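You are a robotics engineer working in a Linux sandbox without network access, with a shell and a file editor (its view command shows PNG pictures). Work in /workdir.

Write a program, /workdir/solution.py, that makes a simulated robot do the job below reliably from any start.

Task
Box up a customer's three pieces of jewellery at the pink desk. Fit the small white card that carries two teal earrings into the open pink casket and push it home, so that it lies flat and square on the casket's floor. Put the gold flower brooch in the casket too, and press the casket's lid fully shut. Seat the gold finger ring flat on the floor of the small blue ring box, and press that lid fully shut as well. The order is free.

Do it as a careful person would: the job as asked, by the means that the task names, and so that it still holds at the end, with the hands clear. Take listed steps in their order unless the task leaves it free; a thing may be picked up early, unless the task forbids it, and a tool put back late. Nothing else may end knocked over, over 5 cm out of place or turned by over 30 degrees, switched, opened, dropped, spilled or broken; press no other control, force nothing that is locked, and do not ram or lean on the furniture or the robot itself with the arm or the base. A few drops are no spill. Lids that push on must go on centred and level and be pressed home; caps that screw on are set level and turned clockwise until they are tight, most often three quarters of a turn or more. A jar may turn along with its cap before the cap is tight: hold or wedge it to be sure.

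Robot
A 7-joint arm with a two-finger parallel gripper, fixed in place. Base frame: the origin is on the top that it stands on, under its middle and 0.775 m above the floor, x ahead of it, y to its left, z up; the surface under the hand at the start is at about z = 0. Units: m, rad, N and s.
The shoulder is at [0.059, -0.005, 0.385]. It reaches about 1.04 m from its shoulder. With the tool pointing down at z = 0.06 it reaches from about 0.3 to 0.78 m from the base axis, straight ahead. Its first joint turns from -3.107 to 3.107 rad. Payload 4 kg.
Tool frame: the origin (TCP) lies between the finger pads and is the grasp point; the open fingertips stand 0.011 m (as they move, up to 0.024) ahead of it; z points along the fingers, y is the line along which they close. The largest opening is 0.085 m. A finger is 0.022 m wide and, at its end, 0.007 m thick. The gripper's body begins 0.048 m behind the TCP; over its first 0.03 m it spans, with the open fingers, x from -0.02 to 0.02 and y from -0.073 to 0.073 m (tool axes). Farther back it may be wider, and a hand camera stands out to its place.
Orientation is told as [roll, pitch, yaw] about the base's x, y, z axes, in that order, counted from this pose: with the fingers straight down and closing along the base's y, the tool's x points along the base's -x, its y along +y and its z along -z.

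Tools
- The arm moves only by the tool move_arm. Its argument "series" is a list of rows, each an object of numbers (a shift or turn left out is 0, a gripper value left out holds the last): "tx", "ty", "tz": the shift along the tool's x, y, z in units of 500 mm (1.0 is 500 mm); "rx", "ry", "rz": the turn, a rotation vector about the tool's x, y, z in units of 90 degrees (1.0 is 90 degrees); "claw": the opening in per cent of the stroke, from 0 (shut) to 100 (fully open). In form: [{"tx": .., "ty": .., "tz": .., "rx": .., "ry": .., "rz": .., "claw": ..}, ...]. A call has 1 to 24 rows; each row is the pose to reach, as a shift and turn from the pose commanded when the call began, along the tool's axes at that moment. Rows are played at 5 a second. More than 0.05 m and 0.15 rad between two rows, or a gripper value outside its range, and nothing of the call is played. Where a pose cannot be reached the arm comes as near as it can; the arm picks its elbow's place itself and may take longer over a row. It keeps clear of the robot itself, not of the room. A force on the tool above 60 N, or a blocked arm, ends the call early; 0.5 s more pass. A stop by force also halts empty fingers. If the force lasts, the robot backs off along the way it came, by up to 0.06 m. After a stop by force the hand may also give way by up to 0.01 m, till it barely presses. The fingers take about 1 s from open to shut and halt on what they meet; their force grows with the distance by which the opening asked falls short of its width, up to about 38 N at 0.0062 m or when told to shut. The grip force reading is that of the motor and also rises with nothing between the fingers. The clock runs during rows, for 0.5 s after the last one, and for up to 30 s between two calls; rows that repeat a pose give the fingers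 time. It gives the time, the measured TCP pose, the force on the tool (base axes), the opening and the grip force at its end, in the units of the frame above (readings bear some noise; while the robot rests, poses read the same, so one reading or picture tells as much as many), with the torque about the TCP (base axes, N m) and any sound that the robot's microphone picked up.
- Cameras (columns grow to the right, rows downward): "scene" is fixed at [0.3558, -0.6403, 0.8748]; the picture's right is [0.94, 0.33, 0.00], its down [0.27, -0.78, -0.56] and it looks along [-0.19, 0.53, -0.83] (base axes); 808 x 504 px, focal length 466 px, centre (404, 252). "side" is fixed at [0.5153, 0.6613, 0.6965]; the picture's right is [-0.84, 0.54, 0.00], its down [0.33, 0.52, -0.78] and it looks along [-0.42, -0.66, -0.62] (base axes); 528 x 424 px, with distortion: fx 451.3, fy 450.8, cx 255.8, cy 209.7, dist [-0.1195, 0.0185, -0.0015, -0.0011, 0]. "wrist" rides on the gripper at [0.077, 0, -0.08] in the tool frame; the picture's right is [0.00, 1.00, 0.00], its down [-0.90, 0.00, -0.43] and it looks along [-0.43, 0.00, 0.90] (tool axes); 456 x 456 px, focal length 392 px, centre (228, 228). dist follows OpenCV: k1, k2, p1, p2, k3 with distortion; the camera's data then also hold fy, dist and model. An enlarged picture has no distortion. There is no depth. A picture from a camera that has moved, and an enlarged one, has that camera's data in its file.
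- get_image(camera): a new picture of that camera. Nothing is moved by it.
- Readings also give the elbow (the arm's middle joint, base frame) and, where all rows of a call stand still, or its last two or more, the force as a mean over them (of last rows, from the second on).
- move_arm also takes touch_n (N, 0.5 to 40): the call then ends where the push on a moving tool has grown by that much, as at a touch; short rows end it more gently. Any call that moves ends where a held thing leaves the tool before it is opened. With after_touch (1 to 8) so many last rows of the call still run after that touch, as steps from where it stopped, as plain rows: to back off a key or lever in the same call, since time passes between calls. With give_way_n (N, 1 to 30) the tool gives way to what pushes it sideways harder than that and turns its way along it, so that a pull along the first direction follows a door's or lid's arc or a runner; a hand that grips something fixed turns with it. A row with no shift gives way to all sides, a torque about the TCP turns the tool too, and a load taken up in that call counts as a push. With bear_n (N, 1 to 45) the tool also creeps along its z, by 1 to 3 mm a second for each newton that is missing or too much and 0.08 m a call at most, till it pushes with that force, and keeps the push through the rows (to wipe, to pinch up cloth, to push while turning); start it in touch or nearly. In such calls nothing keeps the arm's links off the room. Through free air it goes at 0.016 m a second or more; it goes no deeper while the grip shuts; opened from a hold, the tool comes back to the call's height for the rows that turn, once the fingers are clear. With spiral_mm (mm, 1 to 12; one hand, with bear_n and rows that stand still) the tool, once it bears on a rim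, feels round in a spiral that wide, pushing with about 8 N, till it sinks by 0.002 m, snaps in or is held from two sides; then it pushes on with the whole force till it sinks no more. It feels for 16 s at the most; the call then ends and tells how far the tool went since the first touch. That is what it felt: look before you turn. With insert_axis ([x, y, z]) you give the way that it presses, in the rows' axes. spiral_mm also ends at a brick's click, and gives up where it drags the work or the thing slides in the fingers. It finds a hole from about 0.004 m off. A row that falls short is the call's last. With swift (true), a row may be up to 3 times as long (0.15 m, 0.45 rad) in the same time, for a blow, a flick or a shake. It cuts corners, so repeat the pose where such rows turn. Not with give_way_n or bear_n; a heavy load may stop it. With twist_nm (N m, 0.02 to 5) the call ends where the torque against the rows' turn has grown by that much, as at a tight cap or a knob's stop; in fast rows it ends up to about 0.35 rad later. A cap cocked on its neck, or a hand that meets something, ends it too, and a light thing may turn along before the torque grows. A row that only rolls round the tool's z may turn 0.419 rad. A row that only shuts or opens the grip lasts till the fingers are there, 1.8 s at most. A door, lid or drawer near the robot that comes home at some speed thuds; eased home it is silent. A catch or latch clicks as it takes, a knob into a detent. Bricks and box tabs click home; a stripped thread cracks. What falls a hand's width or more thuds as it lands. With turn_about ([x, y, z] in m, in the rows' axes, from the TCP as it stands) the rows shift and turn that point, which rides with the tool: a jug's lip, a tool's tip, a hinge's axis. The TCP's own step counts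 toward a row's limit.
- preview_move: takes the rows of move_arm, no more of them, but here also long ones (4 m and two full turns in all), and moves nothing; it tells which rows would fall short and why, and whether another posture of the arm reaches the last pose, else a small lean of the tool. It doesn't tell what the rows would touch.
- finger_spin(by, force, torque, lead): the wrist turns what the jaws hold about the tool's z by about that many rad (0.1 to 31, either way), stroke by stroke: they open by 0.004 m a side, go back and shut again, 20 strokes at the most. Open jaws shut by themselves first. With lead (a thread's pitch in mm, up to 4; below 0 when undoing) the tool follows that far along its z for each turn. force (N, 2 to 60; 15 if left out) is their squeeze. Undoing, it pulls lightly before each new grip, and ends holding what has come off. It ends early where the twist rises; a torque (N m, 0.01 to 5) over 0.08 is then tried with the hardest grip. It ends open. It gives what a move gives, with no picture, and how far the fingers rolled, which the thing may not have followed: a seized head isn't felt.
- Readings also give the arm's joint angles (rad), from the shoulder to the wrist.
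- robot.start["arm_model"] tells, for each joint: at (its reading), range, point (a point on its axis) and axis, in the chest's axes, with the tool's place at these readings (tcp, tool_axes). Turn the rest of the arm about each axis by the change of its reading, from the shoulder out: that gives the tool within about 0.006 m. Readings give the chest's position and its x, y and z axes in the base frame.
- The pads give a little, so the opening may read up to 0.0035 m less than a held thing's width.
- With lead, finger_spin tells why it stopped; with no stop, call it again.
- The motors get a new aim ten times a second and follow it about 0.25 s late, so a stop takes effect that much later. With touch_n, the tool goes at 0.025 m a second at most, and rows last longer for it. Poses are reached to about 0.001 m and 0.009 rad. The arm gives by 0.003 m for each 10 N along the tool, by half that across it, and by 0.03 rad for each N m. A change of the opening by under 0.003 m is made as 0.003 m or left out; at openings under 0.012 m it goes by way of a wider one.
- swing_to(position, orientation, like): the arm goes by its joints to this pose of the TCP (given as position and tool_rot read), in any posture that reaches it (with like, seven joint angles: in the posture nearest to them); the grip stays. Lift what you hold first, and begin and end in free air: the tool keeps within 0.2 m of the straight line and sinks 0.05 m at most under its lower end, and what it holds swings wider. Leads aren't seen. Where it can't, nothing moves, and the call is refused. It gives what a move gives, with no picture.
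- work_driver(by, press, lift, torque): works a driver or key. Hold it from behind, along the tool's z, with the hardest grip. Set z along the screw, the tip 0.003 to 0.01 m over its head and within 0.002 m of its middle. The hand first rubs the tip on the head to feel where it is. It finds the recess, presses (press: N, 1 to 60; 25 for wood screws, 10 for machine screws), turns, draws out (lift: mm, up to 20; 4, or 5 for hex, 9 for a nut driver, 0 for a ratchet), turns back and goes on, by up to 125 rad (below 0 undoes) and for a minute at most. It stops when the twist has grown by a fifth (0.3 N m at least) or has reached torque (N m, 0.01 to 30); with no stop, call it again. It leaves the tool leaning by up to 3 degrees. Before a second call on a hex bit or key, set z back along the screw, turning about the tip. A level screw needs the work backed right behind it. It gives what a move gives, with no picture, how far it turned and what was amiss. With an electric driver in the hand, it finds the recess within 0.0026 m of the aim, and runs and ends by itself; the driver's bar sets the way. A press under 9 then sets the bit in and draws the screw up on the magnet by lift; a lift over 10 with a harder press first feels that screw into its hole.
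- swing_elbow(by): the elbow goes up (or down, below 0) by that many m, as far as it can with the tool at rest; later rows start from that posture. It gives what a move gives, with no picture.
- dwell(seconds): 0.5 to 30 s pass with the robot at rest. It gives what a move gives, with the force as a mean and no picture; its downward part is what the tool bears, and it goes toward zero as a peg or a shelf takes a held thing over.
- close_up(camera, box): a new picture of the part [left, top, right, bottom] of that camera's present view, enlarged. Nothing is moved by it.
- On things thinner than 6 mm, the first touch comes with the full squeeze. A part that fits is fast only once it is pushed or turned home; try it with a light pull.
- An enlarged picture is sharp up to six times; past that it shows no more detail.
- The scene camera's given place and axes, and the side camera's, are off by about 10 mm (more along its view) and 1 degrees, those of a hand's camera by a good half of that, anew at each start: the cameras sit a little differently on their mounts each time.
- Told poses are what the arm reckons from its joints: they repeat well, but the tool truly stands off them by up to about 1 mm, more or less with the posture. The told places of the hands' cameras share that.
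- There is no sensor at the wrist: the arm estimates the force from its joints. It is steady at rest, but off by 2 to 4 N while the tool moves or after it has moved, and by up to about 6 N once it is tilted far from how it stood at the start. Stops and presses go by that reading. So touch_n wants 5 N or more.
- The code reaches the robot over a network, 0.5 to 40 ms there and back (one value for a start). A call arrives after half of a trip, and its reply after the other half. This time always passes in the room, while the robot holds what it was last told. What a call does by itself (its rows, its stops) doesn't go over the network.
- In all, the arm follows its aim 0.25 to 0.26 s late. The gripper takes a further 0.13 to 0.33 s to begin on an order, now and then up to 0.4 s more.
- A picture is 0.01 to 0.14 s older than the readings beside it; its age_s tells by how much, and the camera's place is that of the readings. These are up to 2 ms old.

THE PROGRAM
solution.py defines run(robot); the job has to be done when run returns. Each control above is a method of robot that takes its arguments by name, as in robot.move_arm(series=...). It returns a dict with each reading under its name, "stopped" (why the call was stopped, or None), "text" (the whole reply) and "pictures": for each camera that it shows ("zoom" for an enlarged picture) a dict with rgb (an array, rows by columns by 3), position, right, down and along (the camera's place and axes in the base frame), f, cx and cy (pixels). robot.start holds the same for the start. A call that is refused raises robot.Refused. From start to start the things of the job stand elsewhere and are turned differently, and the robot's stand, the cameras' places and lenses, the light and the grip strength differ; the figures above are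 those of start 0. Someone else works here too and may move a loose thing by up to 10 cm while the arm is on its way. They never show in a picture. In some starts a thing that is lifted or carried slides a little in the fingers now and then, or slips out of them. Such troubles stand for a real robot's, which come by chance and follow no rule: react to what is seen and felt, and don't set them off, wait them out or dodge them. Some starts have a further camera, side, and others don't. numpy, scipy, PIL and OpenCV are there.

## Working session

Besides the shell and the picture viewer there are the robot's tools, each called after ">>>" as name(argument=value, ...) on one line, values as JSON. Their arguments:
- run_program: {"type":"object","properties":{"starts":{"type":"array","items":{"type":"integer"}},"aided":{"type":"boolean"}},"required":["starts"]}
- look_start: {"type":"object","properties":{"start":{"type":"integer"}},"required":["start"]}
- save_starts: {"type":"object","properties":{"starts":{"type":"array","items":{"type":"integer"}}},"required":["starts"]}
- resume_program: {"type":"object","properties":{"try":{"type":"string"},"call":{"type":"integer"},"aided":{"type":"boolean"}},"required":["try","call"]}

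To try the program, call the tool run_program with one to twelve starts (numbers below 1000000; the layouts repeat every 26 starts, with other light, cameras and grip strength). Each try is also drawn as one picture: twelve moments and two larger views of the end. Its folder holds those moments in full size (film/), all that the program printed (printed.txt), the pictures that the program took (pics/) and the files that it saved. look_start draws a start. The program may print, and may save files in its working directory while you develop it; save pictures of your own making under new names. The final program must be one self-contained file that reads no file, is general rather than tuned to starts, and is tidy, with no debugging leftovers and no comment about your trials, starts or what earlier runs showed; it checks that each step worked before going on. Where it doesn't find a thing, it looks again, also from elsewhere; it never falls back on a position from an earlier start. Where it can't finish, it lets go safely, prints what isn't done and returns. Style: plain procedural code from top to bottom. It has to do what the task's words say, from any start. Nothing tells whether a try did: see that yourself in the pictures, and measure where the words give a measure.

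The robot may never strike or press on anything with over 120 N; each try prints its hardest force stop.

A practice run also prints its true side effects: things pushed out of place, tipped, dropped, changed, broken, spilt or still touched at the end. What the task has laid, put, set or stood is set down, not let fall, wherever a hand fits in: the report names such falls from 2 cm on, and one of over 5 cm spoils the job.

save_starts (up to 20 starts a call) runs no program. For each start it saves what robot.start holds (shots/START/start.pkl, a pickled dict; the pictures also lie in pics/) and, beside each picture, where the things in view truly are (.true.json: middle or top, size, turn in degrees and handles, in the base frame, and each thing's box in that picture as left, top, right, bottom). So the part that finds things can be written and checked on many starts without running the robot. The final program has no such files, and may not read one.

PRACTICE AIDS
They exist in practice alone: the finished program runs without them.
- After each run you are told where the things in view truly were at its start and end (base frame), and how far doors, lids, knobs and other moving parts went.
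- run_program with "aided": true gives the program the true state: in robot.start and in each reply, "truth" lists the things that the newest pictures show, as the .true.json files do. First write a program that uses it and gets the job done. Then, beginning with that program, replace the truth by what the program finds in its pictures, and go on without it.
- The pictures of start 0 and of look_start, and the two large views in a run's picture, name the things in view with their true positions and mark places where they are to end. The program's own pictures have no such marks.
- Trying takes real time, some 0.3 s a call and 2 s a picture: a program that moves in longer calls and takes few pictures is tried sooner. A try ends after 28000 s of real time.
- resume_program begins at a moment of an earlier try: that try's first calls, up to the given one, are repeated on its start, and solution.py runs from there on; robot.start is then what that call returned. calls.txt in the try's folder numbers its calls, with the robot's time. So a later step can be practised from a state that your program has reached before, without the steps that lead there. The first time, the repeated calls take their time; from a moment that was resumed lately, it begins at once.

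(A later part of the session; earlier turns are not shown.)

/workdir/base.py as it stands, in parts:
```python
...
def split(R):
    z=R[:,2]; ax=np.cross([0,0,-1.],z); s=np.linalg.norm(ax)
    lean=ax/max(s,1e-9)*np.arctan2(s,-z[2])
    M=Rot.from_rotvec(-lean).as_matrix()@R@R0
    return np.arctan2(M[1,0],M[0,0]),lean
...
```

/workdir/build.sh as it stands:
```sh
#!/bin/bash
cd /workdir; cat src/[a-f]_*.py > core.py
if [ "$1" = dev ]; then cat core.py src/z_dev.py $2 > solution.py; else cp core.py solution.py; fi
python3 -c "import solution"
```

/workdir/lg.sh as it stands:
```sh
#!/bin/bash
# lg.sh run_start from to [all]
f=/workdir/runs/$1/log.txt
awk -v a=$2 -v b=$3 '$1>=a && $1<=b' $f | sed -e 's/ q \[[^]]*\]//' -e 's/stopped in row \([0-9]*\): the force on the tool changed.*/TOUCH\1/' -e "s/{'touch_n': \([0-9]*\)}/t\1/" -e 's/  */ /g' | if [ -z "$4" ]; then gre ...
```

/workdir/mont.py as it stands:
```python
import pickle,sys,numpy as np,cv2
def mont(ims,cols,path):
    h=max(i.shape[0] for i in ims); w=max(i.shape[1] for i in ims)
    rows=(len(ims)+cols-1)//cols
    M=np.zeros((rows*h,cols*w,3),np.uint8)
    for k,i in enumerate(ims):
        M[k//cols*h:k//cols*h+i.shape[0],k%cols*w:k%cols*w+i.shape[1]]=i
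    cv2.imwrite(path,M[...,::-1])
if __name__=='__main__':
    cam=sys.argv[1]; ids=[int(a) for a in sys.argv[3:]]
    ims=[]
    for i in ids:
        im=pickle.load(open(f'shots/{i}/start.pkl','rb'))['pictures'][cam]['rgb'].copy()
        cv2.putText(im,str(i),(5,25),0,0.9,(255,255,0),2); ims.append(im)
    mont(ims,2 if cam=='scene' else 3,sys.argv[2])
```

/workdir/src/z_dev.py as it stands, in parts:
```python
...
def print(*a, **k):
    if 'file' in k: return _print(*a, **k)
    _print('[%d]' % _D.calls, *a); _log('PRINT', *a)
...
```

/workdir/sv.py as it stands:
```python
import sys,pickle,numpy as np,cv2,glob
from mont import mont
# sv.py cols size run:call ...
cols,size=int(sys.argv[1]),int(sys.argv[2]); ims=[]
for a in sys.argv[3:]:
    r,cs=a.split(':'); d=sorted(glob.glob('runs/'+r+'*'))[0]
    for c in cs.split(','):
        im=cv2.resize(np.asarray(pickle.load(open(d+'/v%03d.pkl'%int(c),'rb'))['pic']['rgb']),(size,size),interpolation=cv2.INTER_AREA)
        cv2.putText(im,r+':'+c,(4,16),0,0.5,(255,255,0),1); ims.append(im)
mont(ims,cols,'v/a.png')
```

>>> resume_program(try="016_start22", call=150)

```text
start 22: the program ran to its end; ended at 226 s after 3 calls; force stops 0; side effects: none; picture: runs/018_start22/film.png
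truly, at the start (base frame, m): drop earring card middle [0.005, -0.189, 0.005], turned -87.0 degrees; pink trinket casket top [0.13, -0.27, 0.024], turned -90.0 degrees; flower brooch middle [0.234, -0.117, 0.005], turned 170.0 degrees; pink trinket casket lid middle [0.193, -0.27, 0.078], turned to 100.0 degrees (shut 0.0, open 100.0); finger ring middle [0.018, -0.326, 0.003], turned -45.0 degrees; blue ring box top [0.15, -0.42, 0.012], turned 180.0 degrees; blue ring box lid middle [0.15, -0.46, 0.043], turned to 100.0 degrees (shut 0.0, open 100.0); hand gel cap middle [0.324, -0.48, 0.097], turned 180.0 degrees; marker cap middle [0.432, -0.271, 0.164], turned 180.0 degrees; rose picture tile middle [0.253, -0.576, 0.14], turned -172.0 degrees; wire bead necklace middle [0.433, -0.476, 0.163], turned 110.0 degrees; owl picture tile middle [0.143, -0.576, 0.14], turned 177.0 degrees; wire bead necklace middle [0.403, -0.54, 0.163], turned -160.0 degrees; wire bead necklace middle [0.423, -0.533, 0.172], turned -160.0 degrees; card terminal middle [0.28, -0.345, 0.021], turned -172.0 degrees; card terminal ok key middle [0.253, -0.297, 0.02], slid to -0.0 (shut 0.0, open 0.003)
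truly, at the end (base frame, m): drop earring card middle [0.005, -0.189, 0.005], turned -87.0 degrees; pink trinket casket top [0.13, -0.27, 0.024], turned -90.0 degrees; flower brooch middle [0.134, -0.235, 0.029], turned 67.0 degrees; pink trinket casket lid middle [0.193, -0.27, 0.078], turned to 100.0 degrees (shut 0.0, open 100.0); finger ring middle [0.149, -0.421, 0.015], turned 0.0 degrees; blue ring box top [0.15, -0.42, 0.012], turned 180.0 degrees; blue ring box lid middle [0.15, -0.42, 0.033], turned to -0.0 degrees (shut 0.0, open 100.0); trinket casket middle [0.13, -0.27, 0.02], turned -90.0 degrees; pink desk upper left drawer middle [0.001, -0.031, -0.104], slid to 0.0 (shut 0.0, open 0.22); pink desk middle drawer middle [-0.002, -0.37, -0.105], slid to 0.0 (shut 0.0, open 0.22); ring box middle [0.15, -0.42, 0.01], turned 180.0 degrees; card terminal ok key middle [0.253, -0.297, 0.02], slid to -0.0 (shut 0.0, open 0.003); pink desk lower left drawer middle [0.0, -0.031, -0.193], slid to 0.0 (shut 0.0, open 0.22); card terminal middle [0.28, -0.345, 0.021], turned -172.0 degrees; size marker middle [0.326, -0.256, 0.009], turned -130.0 degrees; size marker middle [0.34, -0.303, 0.009], turned -160.0 degrees
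truly, parts that move: pink trinket casket lid turns from 0 (shut) to 100 (open) degrees: 100 at the start, 100 to 100 on the way, 100 at the end; blue ring box lid turns from 0 (shut) to 100 (open) degrees: 100 at the start, -0 to 100 on the way, -0 at the end; card terminal ok key slides from 0 (shut) to 3 (open) mm: -0 at the start, -0 to -0 on the way, -0 at the end; cash register seven key slides from 0 (shut) to 3 (open) mm: -0 at the start, -0 to -0 on the way, -0 at the end; cash register four key slides from 0 (shut) to 3 (open) mm: -0 at the start, -0 to -0 on the way, -0 at the end; cash register one key slides from 0 (shut) to 3 (open) mm: -0 at the start, -0 to -0 on the way, -0 at the end; cash register eight key slides from 0 (shut) to 3 (open) mm: -0 at the start, -0 to -0 on the way, -0 at the end; cash register five key slides from 0 (shut) to 3 (open) mm: -0 at the start, -0 to -0 on the way, -0 at the end
would fall short: row 3, 4, 5, 6, 7, 8, 9 (row 3: the arm would meet the robot's body; short by 0.003 m and 0.0 rad; no clear posture reaches the last pose from here; it does with the tool turned by [0.175, 0.192, 0.052] rad about the base axes)
time: 224.5
position: [-0.0049, -0.1918, 0.0372]
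tool_rot: [0.04, -0.258, 0.059]
ft_force: [1.6, 1.4, -0.2]
moment: [-0.28, 0.38, -0.19]
gripper_width: 0.0444
grasp_force: 0.1
joint angles: [-2.487, 0.988, -0.414, 2.475, -1.175, -0.187, 0.288]
elbow: [-0.2209, -0.2081, 0.619]
out of reach, approached as far as the arm can: row 3 (row 3: the arm would meet the robot's body; short by 0.003 m and 0.0 rad)
joints allow a turn about the tool's z of: [0.0, 0.0]
chest position: [0.0, 0.0001, 0.3849]
chest axes: [[1.0, 0.0, 0.0], [0.0, 1.0, 0.0], [0.0, 0.0, 1.0]]
time: 225.6
position: [-0.0049, -0.1918, 0.0372]
tool_rot: [0.04, -0.258, 0.059]
ft_force: [1.5, 1.4, -0.2]
moment: [-0.29, 0.37, -0.19]
gripper_width: 0.0444
grasp_force: 0.1
joint angles: [-2.487, 0.988, -0.414, 2.475, -1.175, -0.187, 0.288]
elbow: [-0.2209, -0.2081, 0.619]
out of reach, approached as far as the arm can: row 3 (row 3: the arm would meet the robot's body; short by 0.003 m and 0.0 rad)
joints allow a turn about the tool's z of: [0.0, 0.0]
chest position: [0.0, 0.0001, 0.3849]
chest axes: [[1.0, 0.0, 0.0], [0.0, 1.0, 0.0], [0.0, 0.0, 1.0]]
{'at': [-1.09799, 0.30299, 0.0548, 1.7757, -0.01902, 1.06291, -1.982], 'range': [[-3.05433, 3.05433], [-2.19911, 2.19911], [-3.05433, 3.05433], [0.03491, 2.53073], [-3.05433, 3.05433], [-2.04204, 2.04204], [-3.05433, 3.05433]], 'point': [[0.06, 0.0, -0.1283], [0.0552, -0.0024, 0.0], [0.0781, -0.0612, 0.2008], [0.1125, -0.1145, 0.4015], [0.1912, -0.2789, 0.3001], [0.2284, -0.3637, 0.2487], [0.2286, -0.3636, 0.0812]], 'axis': [[0.0, 0.0, 1.0], [0.8903, 0.4554, 0.0], [-0.1359, 0.2657, -0.9544], [0.9128, 0.4082, -0.0163], [-0.3495, 0.8011, 0.486], [0.9166, 0.3997, 0.0003], [-0.0005, 0.0002, 1.0]], 'slides': [False, False, False, False, False, False, False], 'tcp': [0.2287, -0.3637, -0.0608], 'tool_axes': [[-1.0, -0.0001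, -0.0005], [-0.0001, 1.0, -0.0002], [0.0005, -0.0002, -1.0]]}
```

```bash
cd /workdir && ./lg.sh 016_start18 128 175 a | cut -c1-170; echo; awk '$1>=912 && $1<=936' runs/016_start20/log.txt | sed -e 's/  */ /g' -e 's/stopped in row \([0-9]*\): the force on the tool changed.*/TOUCH\1/' | cut -c1-190; grep -h -A12 ">> place card" runs/01[1356]*/log.txt | grep "edges card" | sed 's/  */ /g'
```

```text
128 202.7 move 1 [ 0.2959 -0.4332 0.0287] w 0.03 F [ 0.5 -1. 0.9] 
129 204.6 move 7 [ 0.2825 -0.4159 0.0893] w 0.03 F [ 1. -1.1 0.6] 
129 204.6 >> place card
129 204.6 choose 0.68 own 0.60 crowd [0. 0. 0.] head 45 pitch 20 roll -0 r 0.247 az -51 tw 96
130 205.8 move 3 [ 0.2661 -0.394 0.1646] w 0.03 F [ 1.4 -1.6 -0.7] 
131 210.1 move 19 [ 0.2653 -0.142 0.1642] w 0.03 F [0.1 0.4 0.5] 
132 211.4 move 4 [ 0.2786 -0.1306 0.1171] w 0.03 F [-1.3 0.6 1. ] 
133 211.4 edges card crisp 0.93 moved [ 0.1 0.1 -0. ] err [-1.6 -0.1 -0.5] z0.093
134 211.4 edges casket crisp 0.75 moved [-4.4 -2.8 0. ] err [-4.9 -3.4 -0.4] z0.024
135 212.3 move 1 [ 0.2753 -0.1333 0.1186] w 0.03 F [-0.3 0.3 0.6] 
136 213.0 move 1 [ 0.2846 -0.1212 0.1172] w 0.03 F [ 0.4 -0.5 0.3] 
137 216.6 move 15 t7 [ 0.2857 -0.122 0.0671] w 0.03 F [ 0.5 -1.1 0.2] TOUCH15
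138 217.7 dwel 0 {'seconds': 0.6} [ 0.2858 -0.122 0.0671] w 0.03 F [ 0.5 -1.1 0.2] 
139 219.4 move 6 t7 [ 0.2863 -0.1221 0.0636] w 0.03 F [-1.2 0.7 4.5] 
140 220.5 move 2 t7 [ 0.2862 -0.1219 0.0623] w 0.03 F [ 0.1 -0.4 1.6] TOUCH2
141 221.6 dwel 0 {'seconds': 0.6} [ 0.2863 -0.1219 0.0624] w 0.03 F [ 0.1 -0.1 1.3] 
142 223.1 move 4 t7 [ 0.2862 -0.1221 0.0624] w 0.03 F [-1.1 -1.4 1.7] TOUCH4
143 224.2 dwel 0 {'seconds': 0.6} [ 0.2862 -0.122 0.0624] w 0.03 F [-0.9 -1.4 1.6] 
143 224.2 PRINT pack: the card did not reach the floor of the casket
143 224.2 >> back_off
144 225.7 move 5 t15 [ 0.2855 -0.1221 0.0821] w 0.03 F [-0.7 -1.5 -0.3] 
145 228.2 move 6 t15 [ 0.2745 -0.1347 0.1295] w 0.03 F [ 0.4 -1.5 1.2] 
145 228.2 >> find casket
145 228.2 choose 0.08 own -0.00 crowd [0.] head 75 pitch 9 roll -0 r 0.283 az -48 tw 123
146 230.1 move 7 [ 0.2611 -0.1629 0.2689] w 0.03 F [-0.7 -0.8 -1.1] 
147 231.7 swin 0 {'by': 0.3} [ 0.2606 -0.1633 0.2685] w 0.03 F [-0.7 -1.2 -0.5] 
148 232.4 move 1 [ 0.2616 -0.1639 0.2684] w 0.03 F [ 0.3 -1.8 -0.3] 
150 232.4 scan casket score 1.09 [ 0.3051 -0.1154 2.3562] err [ 22.1 -16.4 90. ] z0.024
150 232.4 edges casket crisp 0.53 moved [-9.3 5.5 -1. ] err [ 12.8 -10.9 89. ] z0.024
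150 232.4 >> place card
150 232.4 choose none
150 232.4 PRINT pack: no way of holding the hand is within reach
150 232.4 >> back_off
150 232.4 >> find casket
150 232.4 choose 0.05 own -0.00 crowd [0.] head 75 pitch 9 roll -0 r 0.301 az -47 tw 122
151 233.4 move 1 [ 0.28 -0.1701 0.269 ] w 0.03 F [ 0.2 -0.9 0. ] 
152 234.1 move 1 [ 0.2792 -0.1718 0.2698] w 0.03 F [-0.6 -0.8 0. ] 
154 234.1 scan casket score 1.06 [ 0.2968 -0.1069 2.3562] err [13.8 -7.9 90. ] z0.024
154 234.1 edges casket crisp 0.48 moved [-0.5 -2.9 -1.2] err [ 13.4 -10.9 88.8] z0.024
154 234.1 choose 0.34 own 0.32 crowd [0.] head 105 pitch -1 roll 12 r 0.352 az -13 tw 118
155 237.2 move 7 [ 0.3422 -0.0993 0.2695] w 0.03 F [-0.1 -1.8 0.9] 
157 237.2 scan casket score 0.77 [ 0.2817 -0.0979 0.6981] err [-1.3 1.1 -5. ] z0.024
157 237.2 edges casket crisp 0.81 moved [-1.1 -3.1 4.5] err [-2.4 -2. -0.5] z0.024
157 237.2 >> place card
157 237.2 choose 1.61 own 0.60 crowd [0. 0. 0.] head 45 pitch 20 roll -0 r 0.247 az -52 tw 96
158 242.6 move 23 [ 0.2767 -0.1315 0.1177] w 0.03 F [-0.3 -0.9 0.6] 
159 242.6 edges card crisp 0.73 moved [-2.3 -2.4 -0. ] err [-2.8 -2.3 0.4] z0.092
160 242.6 edges casket crisp 0.75 moved [-1.1 -0.5 0.2] err [-3.5 -2.4 -0.3] z0.024
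161 243.5 move 1 [ 0.2753 -0.1324 0.1179] w 0.03 F [-0.5 -0.1 0.6] 
162 244.2 move 1 [ 0.287 -0.1207 0.1175] w 0.03 F [ 0.1 -1. 1.3] 
163 247.7 move 15 t7 [ 0.2868 -0.1208 0.0597] w 0.03 F [-1.4 -2. 5.6] 
164 250.6 move 13 t6 [ 0.2873 -0.1211 0.0517] w 0.03 F [-0.5 -0.7 1.4] TOUCH12
165 251.7 dwel 0 {'seconds': 0.6} [ 0.288 -0.1199 0.0522] w 0.03 F [-0.3 -1.5 1.2] 
166 252.4 move 1 [ 0.2879 -0.1198 0.0542] w 0.03 F [-0.2 -0.9 1.2] 
167 253.7 move 4 [ 0.2828 -0.1154 0.0536] w 0.03 F [ 0. -0.8 2.5] 
168 256.2 move 13 t15 [ 0.2831 -0.1154 0.052 ] w 0.03 F [-0.4 -0.9 1.3] TOUCH10
169 257.4 dwel 0 {'seconds': 0.6} [ 0.283 -0.1153 0.052 ] w 0.03 F [-0.5 -0.9 1. ] 
170 258.5 move 1 [ 0.283 -0.1153 0.052 ] w 0.034 F [ 0. -0.7 0.3] 
171 260.8 move 9 [ 0.2822 -0.1154 0.1166] w 0.034 F [-1.1 -1.2 -0.5] 
171 260.8 >> lies_well card
172 260.8 scan card score 1.09 [ 0.2868 -0.1108 0.7854] err [-2.2 -1.8 0. ] z0.029
172 260.8 edges card crisp 0.97 moved [ 0.4 1. -0.4] err [-1.8 -0.8 -0.4] z0.029
173 260.8 edges casket crisp 0.72 moved [ 2. 2.4 -0. ] err [-1.5 -0. -0.3] z0.024
173 260.8 >> shut casket
173 260.8 choose 0.24 own 0.06 crowd [0. 0. 0. 0. 0. 0. 0. 0. 0. 0. 0.] head 240 pitch 0 roll -5 r 0.270 az -26 tw -95
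174 262.4 move 4 [ 0.257 -0.1441 0.2202] w 0.034 F [ 0.3 -2.2 1.2] 
175 263.9 swin 0 {'by': 0.3} [ 0.2567 -0.1432 0.2202] w 0.034 F [-1.1 -2.3 1.2] 

912 1113.5 move 1 [ 0.3408 -0.5194 0.026 ] w 0.0441 F [-2.8 0.2 -0.2] q [ 1.8 -1.17 2.69 1.3 0.59 0.81 0.09] 
913 1114.8 move 1 [ 0.3405 -0.519 0.0266] w 0.0301 F [-2.5 -0.4 -0.3] q [ 1.8 -1.17 2.69 1.3 0.59 0.81 0.09] 
914 1116.7 move 7 [ 0.3402 -0.5195 0.0909] w 0.0301 F [-1.9 1.1 -2.5] q [ 1.77 -1.07 2.63 1.31 0.57 0.91 0.1 ] 
914 1116.7 >> place card
914 1116.7 choose 0.12 own 0.00 crowd [0. 0. 0.] head 225 pitch 0 roll -0 r 0.266 az -24 tw -111
915 1119.0 move 8 [ 0.3394 -0.5179 0.3002] w 0.0301 F [-0.2 0.4 -1.1] q [ 1.75 -0.81 2.53 1.12 0.44 1.34 0.21] 
916 1120.7 swin 0 {'by': 0.3} [ 0.3397 -0.5179 0.3003] w 0.0301 F [ 0.5 0.2 -0.7] q [ 1.95 -0.74 2.99 1.11 0.11 1.29 0.42] 
917 1125.1 move 19 [ 0.3045 -0.1078 0.3007] w 0.0301 F [1.3 1. 0.1] q [ 2.07 -0.03 2.55 2.21 0.02 0.9 -1.88] 
918 1128.2 move 12 [ 0.3035 -0.1085 0.1161] w 0.0301 F [ 0.8 1.5 -1. ] q [ 2.53 -0.58 3.01 2.45 0.57 0.13 -2.42] 
919 1129.1 swin 0 {'by': 0.3} [ 0.3034 -0.1084 0.116 ] w 0.0301 F [ 0.8 1. -1.1] q [ 2.53 -0.58 3.01 2.45 0.57 0.13 -2.42] 
920 1129.1 edges card crisp 0.89 moved [0.3 0.7 0.7] err [0.8 0.5 0.6] z0.094
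921 1129.1 edges casket crisp 0.73 moved [-0.6 0.5 -0. ] err [ 1.6 -0.2 0.1] z0.024
922 1130.0 move 1 [ 0.3022 -0.1086 0.1148] w 0.0301 F [ 0.9 1.6 -0.7] q [ 2.53 -0.59 3.02 2.46 0.57 0.13 -2.42] 
923 1132.2 move 15 {'touch_n': 7} [ 0.3037 -0.1094 0.0898] w 0.0301 F [0. 0.6 0.9] q [ 2.58 -0.68 3.08 2.45 0.99 0.04 -2.84] 
924 1134.3 move 24 {'touch_n': 6} [ 0.3047 -0.1096 0.0843] w 0.0301 F [-1.1 0.6 -0.7] q [ 2.58 -0.7 3.08 2.44 1.13 0.04 -2.98] 
925 1135.0 move 21 {'touch_n': 6} [ 0.3048 -0.1099 0.0815] w 0.0301 F [-1.4 0.9 -0.3] q [ 2.58 -0.71 3.08 2.44 1.17 0.04 -3.02] 
925 1135.0 PRINT pack: the card did not reach the floor of the casket
925 1135.0 >> back_off
926 1136.6 move 5 {'touch_n': 15} [ 0.3048 -0.1104 0.1018] w 0.0301 F [-2.4 1.5 -1.5] q [ 2.44 -0.65 2.9 2.44 1.04 0.17 -2.9 ] 
927 1139.1 move 5 {'touch_n': 15} [ 0.3057 -0.1107 0.152 ] w 0.0301 F [ 0.9 1.6 -0.7] q [ 2.18 -0.53 2.54 2.42 0.8 0.4 -2.69] 
927 1139.1 >> find casket
927 1139.1 choose 0.00 own -0.00 crowd [0.] head 255 pitch 9 roll -0 r 0.254 az 2 tw -107
928 1140.2 swin 0 {'by': 0.3} [ 0.3058 -0.1107 0.1517] w 0.0301 F [1.1 1.7 0.4] q [ 2.26 -0.5 2.66 2.41 0.67 0.36 -2.55] 
929 1142.2 move 7 [ 0.3005 -0.0376 0.2696] w 0.0301 F [ 0.7 -0.8 -1.9] q [ 2.23 -0.12 2.2 2.32 0.34 0.83 -2.1 ] 
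931 1142.2 scan casket score 1.03 [ 0.3036 -0.1052 2.3562] err [20.6 -6.2 90. ] z0.024
931 1142.2 edges casket crisp 0.52 moved [-0.6 -2. -0.3] err [20. -8.1 89.7] z0.024
931 1142.2 >> place card
931 1142.2 choose 0.07 own 0.00 crowd [0. 0. 0.] head -46 pitch 0 roll -0 r 0.268 az -19 tw -27
932 1147.5 move 20 [ 0.3182 -0.0818 0.1472] w 0.0304 F [-1.5 1.3 4. ] q [ 2.09 -0.62 2.32 2.46 1.1 0.43 -1.5 ] stopped in row 20: the force on the tool passed its limit at 60 N (the 
933 1148.7 dwel 0 {'seconds': 0.6} [ 0.3179 -0.082 0.1484] w 0.0304 F [-1.9 0.8 -1.9] q [ 2.09 -0.61 2.32 2.46 1.09 0.44 -1.5 ] 
933 1148.7 PRINT pack: the arm was stopped: stopped in row 20: the force on the tool passed its limit at 60 N (the readings are from after the stop); the commanded pose is now the measured o
933 1148.7 >> back_off
933 1148.7 >> put_back
934 1151.1 move 9 [ 0.3092 -0.0905 0.3757] w 0.0304 F [-1.8 0.5 -2. ] q [ 1.17 -0.44 1.15 2.06 0.38 1.25 -0.95] 
935 1154.0 swin 0 {'by': 0.3} [ 0.309 -0.0912 0.3762] w 0.0301 F [ 0.7 -0.7 -2.2] q [ 0.14 -0.1 0.5 2.05 0. 1.16 -0.42] 
936 1158.4 move 19 [ 0.3412 -0.5189 0.3761] w 0.0301 F [-0.5 1.6 -0.5] q [-0.85 0.74 0.55 0.92 -0.36 1.56 0.65] 
135 199.2 edges card crisp 0.78 moved [0.7 0.2 0.5] err [ 1.1 -0.4 0.7] z0.093
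139 207.6 edges card crisp 0.92 moved [ 0.4 -0.1 -0.2] err [ 0.1 -0.4 -0.6] z0.094
153 241.5 edges card crisp 0.90 moved [-0.3 0.6 -0.1] err [-0.4 1.4 0.3] z0.093
162 261.1 edges card crisp 0.91 moved [-1. -0.6 -0.1] err [-1.1 -0. -0.3] z0.094
222 335.5 edges card crisp 0.88 moved [0.3 1. 0.2] err [-0.3 -0.6 0.4] z0.094
193 284.4 edges card crisp 0.90 moved [-0.4 0.3 -0.1] err [ 1.2 0.3 -0.3] z0.094
165 250.2 edges card crisp 0.85 moved [ 0.6 -0.6 0.3] err [ 1. -0.2 0.3] z0.094
166 254.9 edges card crisp 0.93 moved [ 0.4 0.3 -0.1] err [ 0.6 -0.5 -0.2] z0.094
399 557.2 edges card crisp 0.48 moved [ 0.1 2.3 -2. ] err [-2.7 0.7 -2.1] z0.094
188 283.6 edges card crisp 0.84 moved [ 0.6 -0.4 -0.2] err [ 0.5 -0.4 -0.6] z0.094
144 230.9 edges card crisp 0.79 moved [-0.2 0.3 -0.7] err [ 0.1 1.6 -0.9] z0.093
167 250.9 edges card crisp 0.82 moved [ 1.3 0.4 -0.2] err [ 1. 0.8 -0.2] z0.093
177 252.8 edges card crisp 0.91 moved [0.2 0.8 0.3] err [ 0.1 1.2 -0.2] z0.093
149 227.3 edges card crisp 0.92 moved [ 0.1 0.9 -0. ] err [ 0.9 0.7 -0.4] z0.093
204 307.1 edges card crisp 0.90 moved [-1.3 0.6 0.1] err [-0.2 0.9 0.2] z0.093
166 259.9 edges card crisp 0.68 moved [-1.9 -1.7 0. ] err [-1.1 -1.5 -0.1] z0.090
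176 268.8 edges card crisp 0.88 moved [ 0.6 -0.8 0.2] err [ 0.5 -1.8 0.8] z0.093
180 280.4 edges card crisp 0.88 moved [0.9 0.8 0.2] err [0.7 1.2 0.4] z0.093
133 211.4 edges card crisp 0.93 moved [ 0.1 0.1 -0. ] err [-1.6 -0.1 -0.5] z0.093
159 242.6 edges card crisp 0.73 moved [-2.3 -2.4 -0. ] err [-2.8 -2.3 0.4] z0.092
920 1129.1 edges card crisp 0.89 moved [0.3 0.7 0.7] err [0.8 0.5 0.6] z0.094
140 223.2 edges card crisp 0.85 moved [-0.9 -0.1 -0. ] err [ 1.2 2.1 -0.1] z0.094
277 398.7 edges card crisp 0.77 moved [ 0.9 -0.3 4.2] err [ 0.4 -0.3 4.2] z0.094
126 201.0 edges card crisp 0.92 moved [-0.2 0.2 0.4] err [ 0.2 -0.4 0.6] z0.094
158 242.8 edges card crisp 0.65 moved [-0.3 -1.9 -0.1] err [-1.4 -3. -0.2] z0.091
156 246.3 edges card crisp 0.72 moved [ 0.1 -1.4 1.7] err [-1.1 -2. 2. ] z0.094
```

```bash
cd /workdir && ./build.sh dev; cat ov.py; cat rz.py; cat ev.py | head -40
```

```text
import sys,pickle,numpy as np,cv2,glob
from mont import mont
from core import *
N={'ring': 'finger ring', 'brooch': 'flower brooch', 'card': 'drop earring card', 'casket': 'pink trinket casket', 'ring box': 'blue ring box'}
def load(r,c):
    d=sorted(glob.glob('runs/'+r+'*'))[0]; v=pickle.load(open(d+'/v%03d.pkl'%int(c),'rb'))
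    view=correct(make_view(v['pic'],v['blocks']),v['fix'])
    tr={}
    for t in v['truth'] or []:
        for k,n in N.items():
            if t['name']==n:
                c=t.get('centre',t.get('top')); tr[k]=np.array([c[0],c[1],np.radians(t['yaw']+90)])
    return v,view,tr
if __name__=='__main__':
    ims=[]; name=sys.argv[1]
    for a in sys.argv[2:]:
        r,cs=a.split(':')
        for c in cs.split(','):
            v,view,tr=load(r,c); im=view.rgb.astype(np.uint8).copy(); print(im.shape)
            S=750/im.shape[0]; im=cv2.resize(im,(750,750))
            pose=v['poses'].get(name,tr.get(name)); job=Record(poses=v['poses'],lids=v['lids'])
            f,cr=fit_edges(view,name,pose,view.blocks+solids(job))
            print(c,cr,(f-tr[name])*[1000,1000,57.3] if name in tr else f)
            for p,col in ((tr.get(name),(0,255,0)),(f,(255,0,0))):
                if p is None: continue
                for q in project(view,placed(outline(name)[0],p)): cv2.circle(im,tuple(((q+.5)*S).astype(int).tolist()),2,col,-1)
            ims.append(im)
    mont(ims,2,'v/a.png')
# re-score all logged close scans of a piece with the present marks
from ev import *
name=sys.argv[1]; out={'T':[],'F':[]}
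for run in sorted(glob.glob('runs/01[0-9]_*')+glob.glob('runs/02*')):
    try: L=open(run+'/log.txt').read()
    except: continue
    if run.endswith('013_start8'): continue
    seen={}
    for m in re.finditer(r'^ *(\d+) +\S+ +scan %s score (\S+) \[([^\]]*)\] err \[([^\]]*)\] z(\S+)'%name,L,re.M): seen[int(m[1])]=m
    for c,m in seen.items():
        p=np.array(m[3].split(),float); e=np.array(m[4].split(),float); z=float(m[5]); true=np.hypot(*e[:2])<5
        if not true and float(m[2])<0.2: continue
        v=loadv(run+'/v%03d.pkl'%c); base=0 if z<0.01 or not true else BOXES[PIECES[name].box].floor
        s=scan(v,name,p,0.004,base,0.0004 if name!='card' else 0.001)[0][0]
        out['T' if true else 'F'].append((round(float(s),2),run[5:].replace('start','')+':%d'%c))
print('T',sorted(out['T'])[:14],np.median([a for a,b in out['T']]),len(out['T'])); print('F',sorted(out['F'])[::-1][:14])
import sys,pickle,glob,re
from core import *
np.set_printoptions(precision=3,suppress=True,linewidth=200)
N={'ring': 'finger ring', 'brooch': 'flower brooch', 'card': 'drop earring card', 'casket': 'pink trinket casket', 'ring box': 'blue ring box'}
def loadv(f,fix=None):
    d=pickle.load(open(f,'rb')); v=make_view(d['pic'],d['blocks']); v.d=d
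    return correct(v,d['fix'] if fix is None else fix)
def truth(run):
    import json
    s=int(run.rstrip('/').split('start')[1])%26; T={}
    for f in glob.glob(f'shots/{s}/pics/*.true.json'):
        for t in json.load(open(f))['things']: T[t['name']]=t
    return {n:np.array([*T[k].get('centre',T[k].get('top'))[:2],np.radians(T[k]['yaw']+90)]) for n,k in N.items()}
def survey_views(run):
    L=open(run+'/log.txt').read(); n=int(re.search(r'(\d+) +\S+ +fix',L).group(1)); import os; m=pickle.load(open(run+"/map.pkl","rb")) if os.path.exists(run+"/map.pkl") else pickle.load(open(sorted(glob.glob(run+"/v*.pkl"))[20],"rb"))
    return [loadv(f,m['fix']) for f in sorted(glob.glob(run+'/v*.pkl')) if int(f[-7:-4])<=n],m
if __name__=='__main__':
  for run in sys.argv[1:]:
    run=glob.glob('runs/'+run+'*')
    for r in sorted(run):
        V,m=survey_views(r); T=truth(r); job=Record(views=V,poses={},lids={},last_seen={},tint=m['tint']); recarve(job); update_heights(job); o=r[5:]+' n=%d'%len(V)
        for n in N:
            S=sightings(job,n); good=sorted([s for s,b,p in S if np.linalg.norm(p[:2]-T[n][:2])<0.012]+[0,0])[::-1]; bad=max([(s,tuple(p[:2].round(2).tolist())) for s,b,p in S if np.linalg.norm(p[:2]-T[n][:2])>0.03]+[(0,0)])
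            o+=' | %s %.2f %.2f / %.2f%s'%(n[-4:],good[0],good[1],bad[0],bad[1] if bad[0]>0.4 else '')
        print(o)
```

```bash
cd /workdir && python3 sv.py 4 380 016_start18:133,134,150,157 016_start22:277,158,161,165 016_start20:931 016_start9:158 016_start23:156 016_start18:160
```

```text
Traceback (most recent call last):
  File "/workdir/sv.py", line 8, in <module>
    im=cv2.resize(np.asarray(pickle.load(open(d+'/v%03d.pkl'%int(c),'rb'))['pic']['rgb']),(size,size),interpolation=cv2.INTER_AREA)
                                         ~~~~^^^^^^^^^^^^^^^^^^^^^^^^^^^^
FileNotFoundError: [Errno 2] No such file or directory: 'runs/016_start9/v158.pkl'
```

View /workdir/v/a.png

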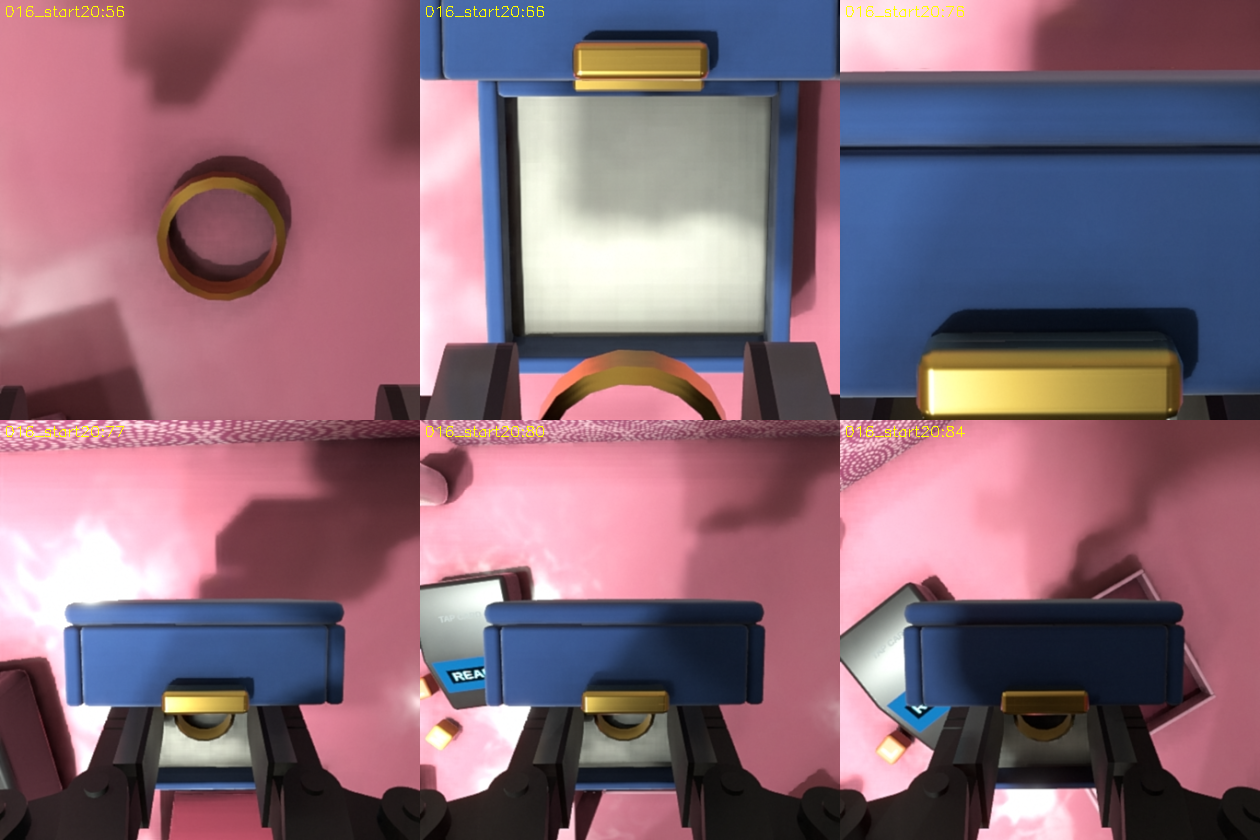

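```bash
cd /workdir && python3 sv.py 4 380 016_start18:133,134,150,157 016_start22:277,158,161,165 016_start20:931 016_start24:158 016_start9:156 016_start18:160
```

```text
(no output)
```

View /workdir/v/a.png

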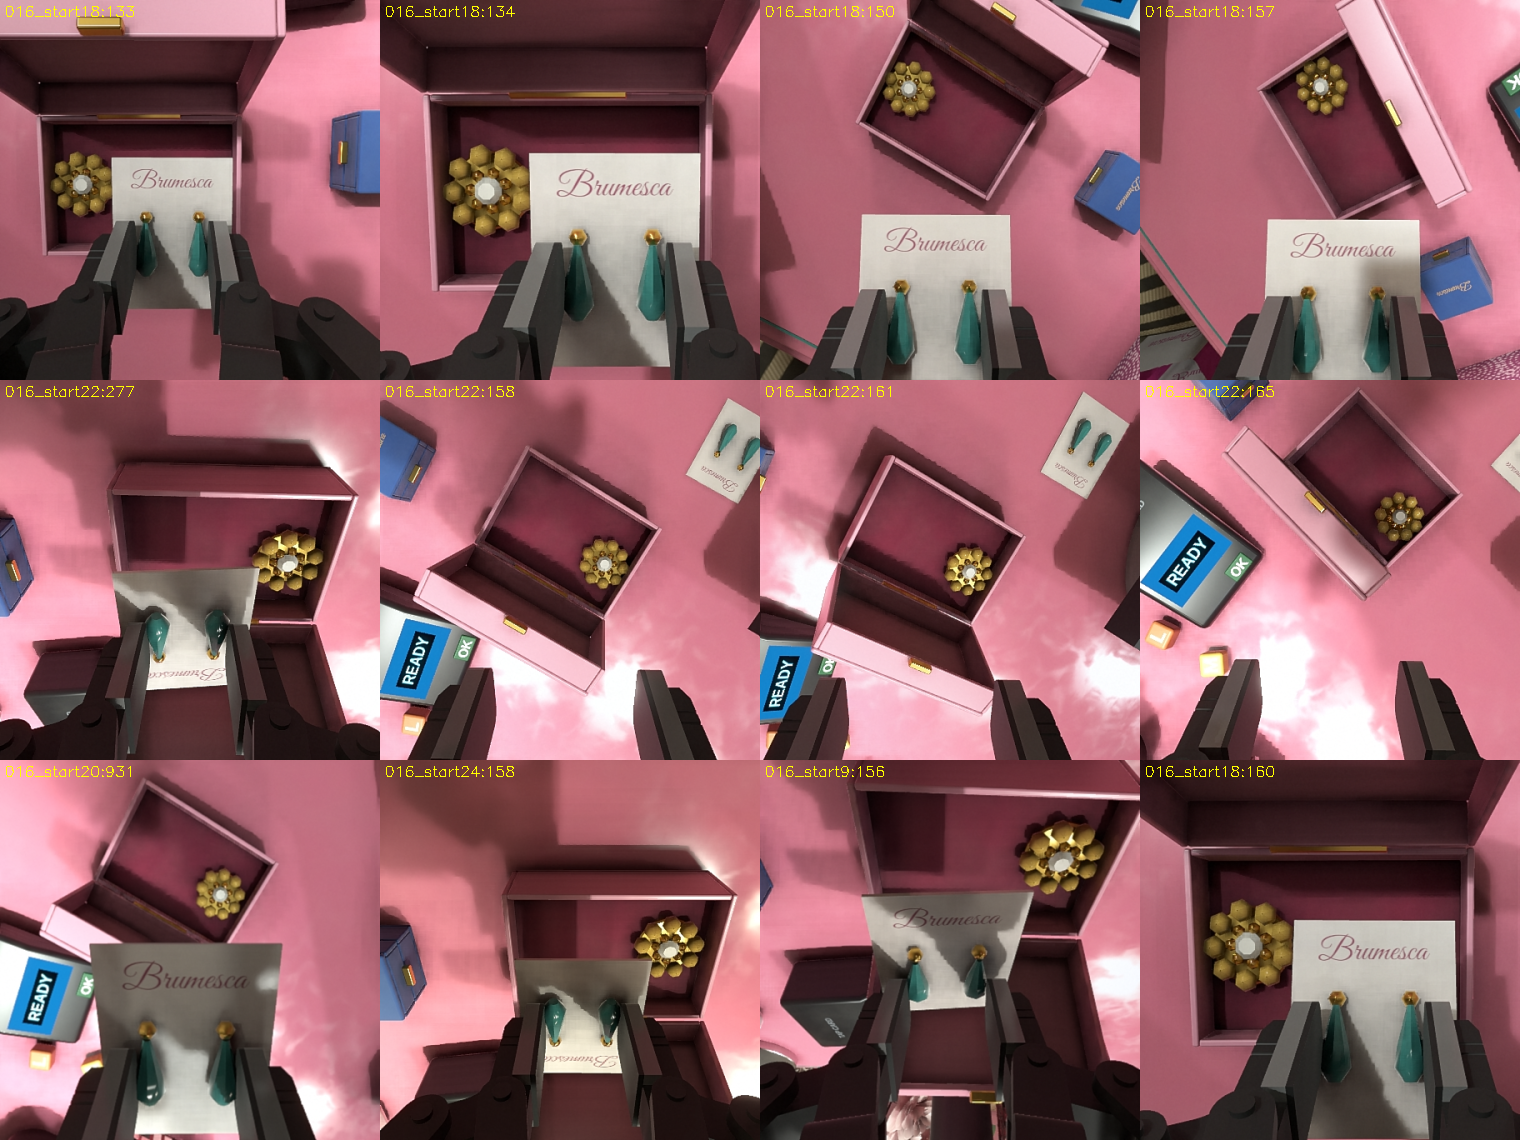

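```bash
cd /workdir && grep -h " fix " runs/016_start18/log.txt runs/016_start20/log.txt; python3 ov.py casket 016_start18:134,160; cat > st.py <<'E'
import re,glob,numpy as np,sys
for name in ('casket','ring box'):
    conf=[];fol=[]
    for f in sorted(glob.glob('runs/01[1356]*/log.txt')+glob.glob('runs/0[2-9]*/log.txt')):
        if '013_start8' in f: continue
        L=open(f).read().split('\n')
        for i,l in enumerate(L):
            m=re.match(r' *(\d+) +\S+ +edges %s crisp (\S+) moved \[([^\]]*)\] err \[([^\]]*)\]'%name,l)
            if m:
                e=np.array(m[4].split(),float); r=(float(m[2]),round(float(np.hypot(*e[:2])),1),e[2],f[5:-8].replace('start','')+':'+m[1])
                (conf if 'scan '+name in L[i-1] else fol).append(r)
    for k,a in (('confirm',conf),('follow',fol)):
        t=[r for r in a if r[1]<8 and abs(r[2])<5]; fl=[r for r in a if r not in t]
        print(name,k,len(t),'lowest true',[(r[0],r[3]) for r in sorted(t)[:5]],'\n   false',[(r[0],r[3]) for r in sorted(fl)[::-1][:5]],'\n   worst err',[(r[1],r[3]) for r in sorted(t,key=lambda r:-r[1])[:8]],'median',np.median([r[1] for r in t]))
E
python3 st.py
```

```text
 27  32.7   fix [-0.0018  0.0069 -0.0075 -0.0016 -0.0008 -0.0007]
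 32  38.2   fix [-0.005   0.0011  0.0066 -0.0034  0.0002 -0.0002]
(456, 456, 3)
134 0.75412893 [-4.87302328 -3.44922636 -0.36927532]
(456, 456, 3)
160 0.75062025 [-3.49715029 -2.44242842 -0.2973387 ]
casket confirm 36 lowest true [(0.78, '011_25:30'), (0.78, '013_7:104'), (0.79, '016_9:39'), (0.79, '016_22:218'), (0.79, '016_22:199')] 
   false [(0.53, '016_18:150'), (0.52, '016_20:931'), (0.5, '016_20:952'), (0.49, '016_20:948'), (0.49, '016_22:158')] 
   worst err [(3.6, '016_20:38'), (3.1, '016_18:157'), (3.0, '015_0:38'), (2.7, '015_12:37'), (2.4, '015_13:116'), (2.2, '015_9:52'), (2.2, '016_17:44'), (2.2, '016_22:232')] median 1.7
casket follow 170 lowest true [(0.58, '015_13:149'), (0.59, '015_13:141'), (0.62, '015_11:157'), (0.63, '015_13:190'), (0.63, '016_22:290')] 
   false [] 
   worst err [(6.0, '016_18:134'), (5.6, '016_24:178'), (5.0, '011_2:155'), (4.5, '015_12:186'), (4.3, '013_6:183'), (4.2, '016_18:160'), (3.7, '013_7:184'), (3.5, '015_16:222')] median 1.2
ring box confirm 50 lowest true [(0.8, '013_0:133'), (0.98, '016_17:75'), (0.98, '013_0:226'), (0.98, '013_3:32'), (0.98, '016_17:120')] 
   false [] 
   worst err [(3.6, '016_9:94'), (3.0, '015_12:65'), (2.8, '011_2:37'), (2.7, '013_0:159'), (2.7, '013_0:299'), (2.6, '013_7:28'), (2.4, '015_13:45'), (2.4, '015_9:84')] median 1.55
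ring box follow 81 lowest true [(0.0, '013_0:348'), (0.0, '016_17:123'), (0.0, '013_7:72'), (0.0, '016_17:115'), (0.0, '016_9:88')] 
   false [] 
   worst err [(6.5, '015_15:92'), (5.9, '011_2:65'), (4.3, '016_20:66'), (3.7, '015_13:92'), (3.6, '016_23:50'), (3.6, '016_9:97'), (3.4, '013_4:85'), (3.4, '013_4:96')] median 1.6
```

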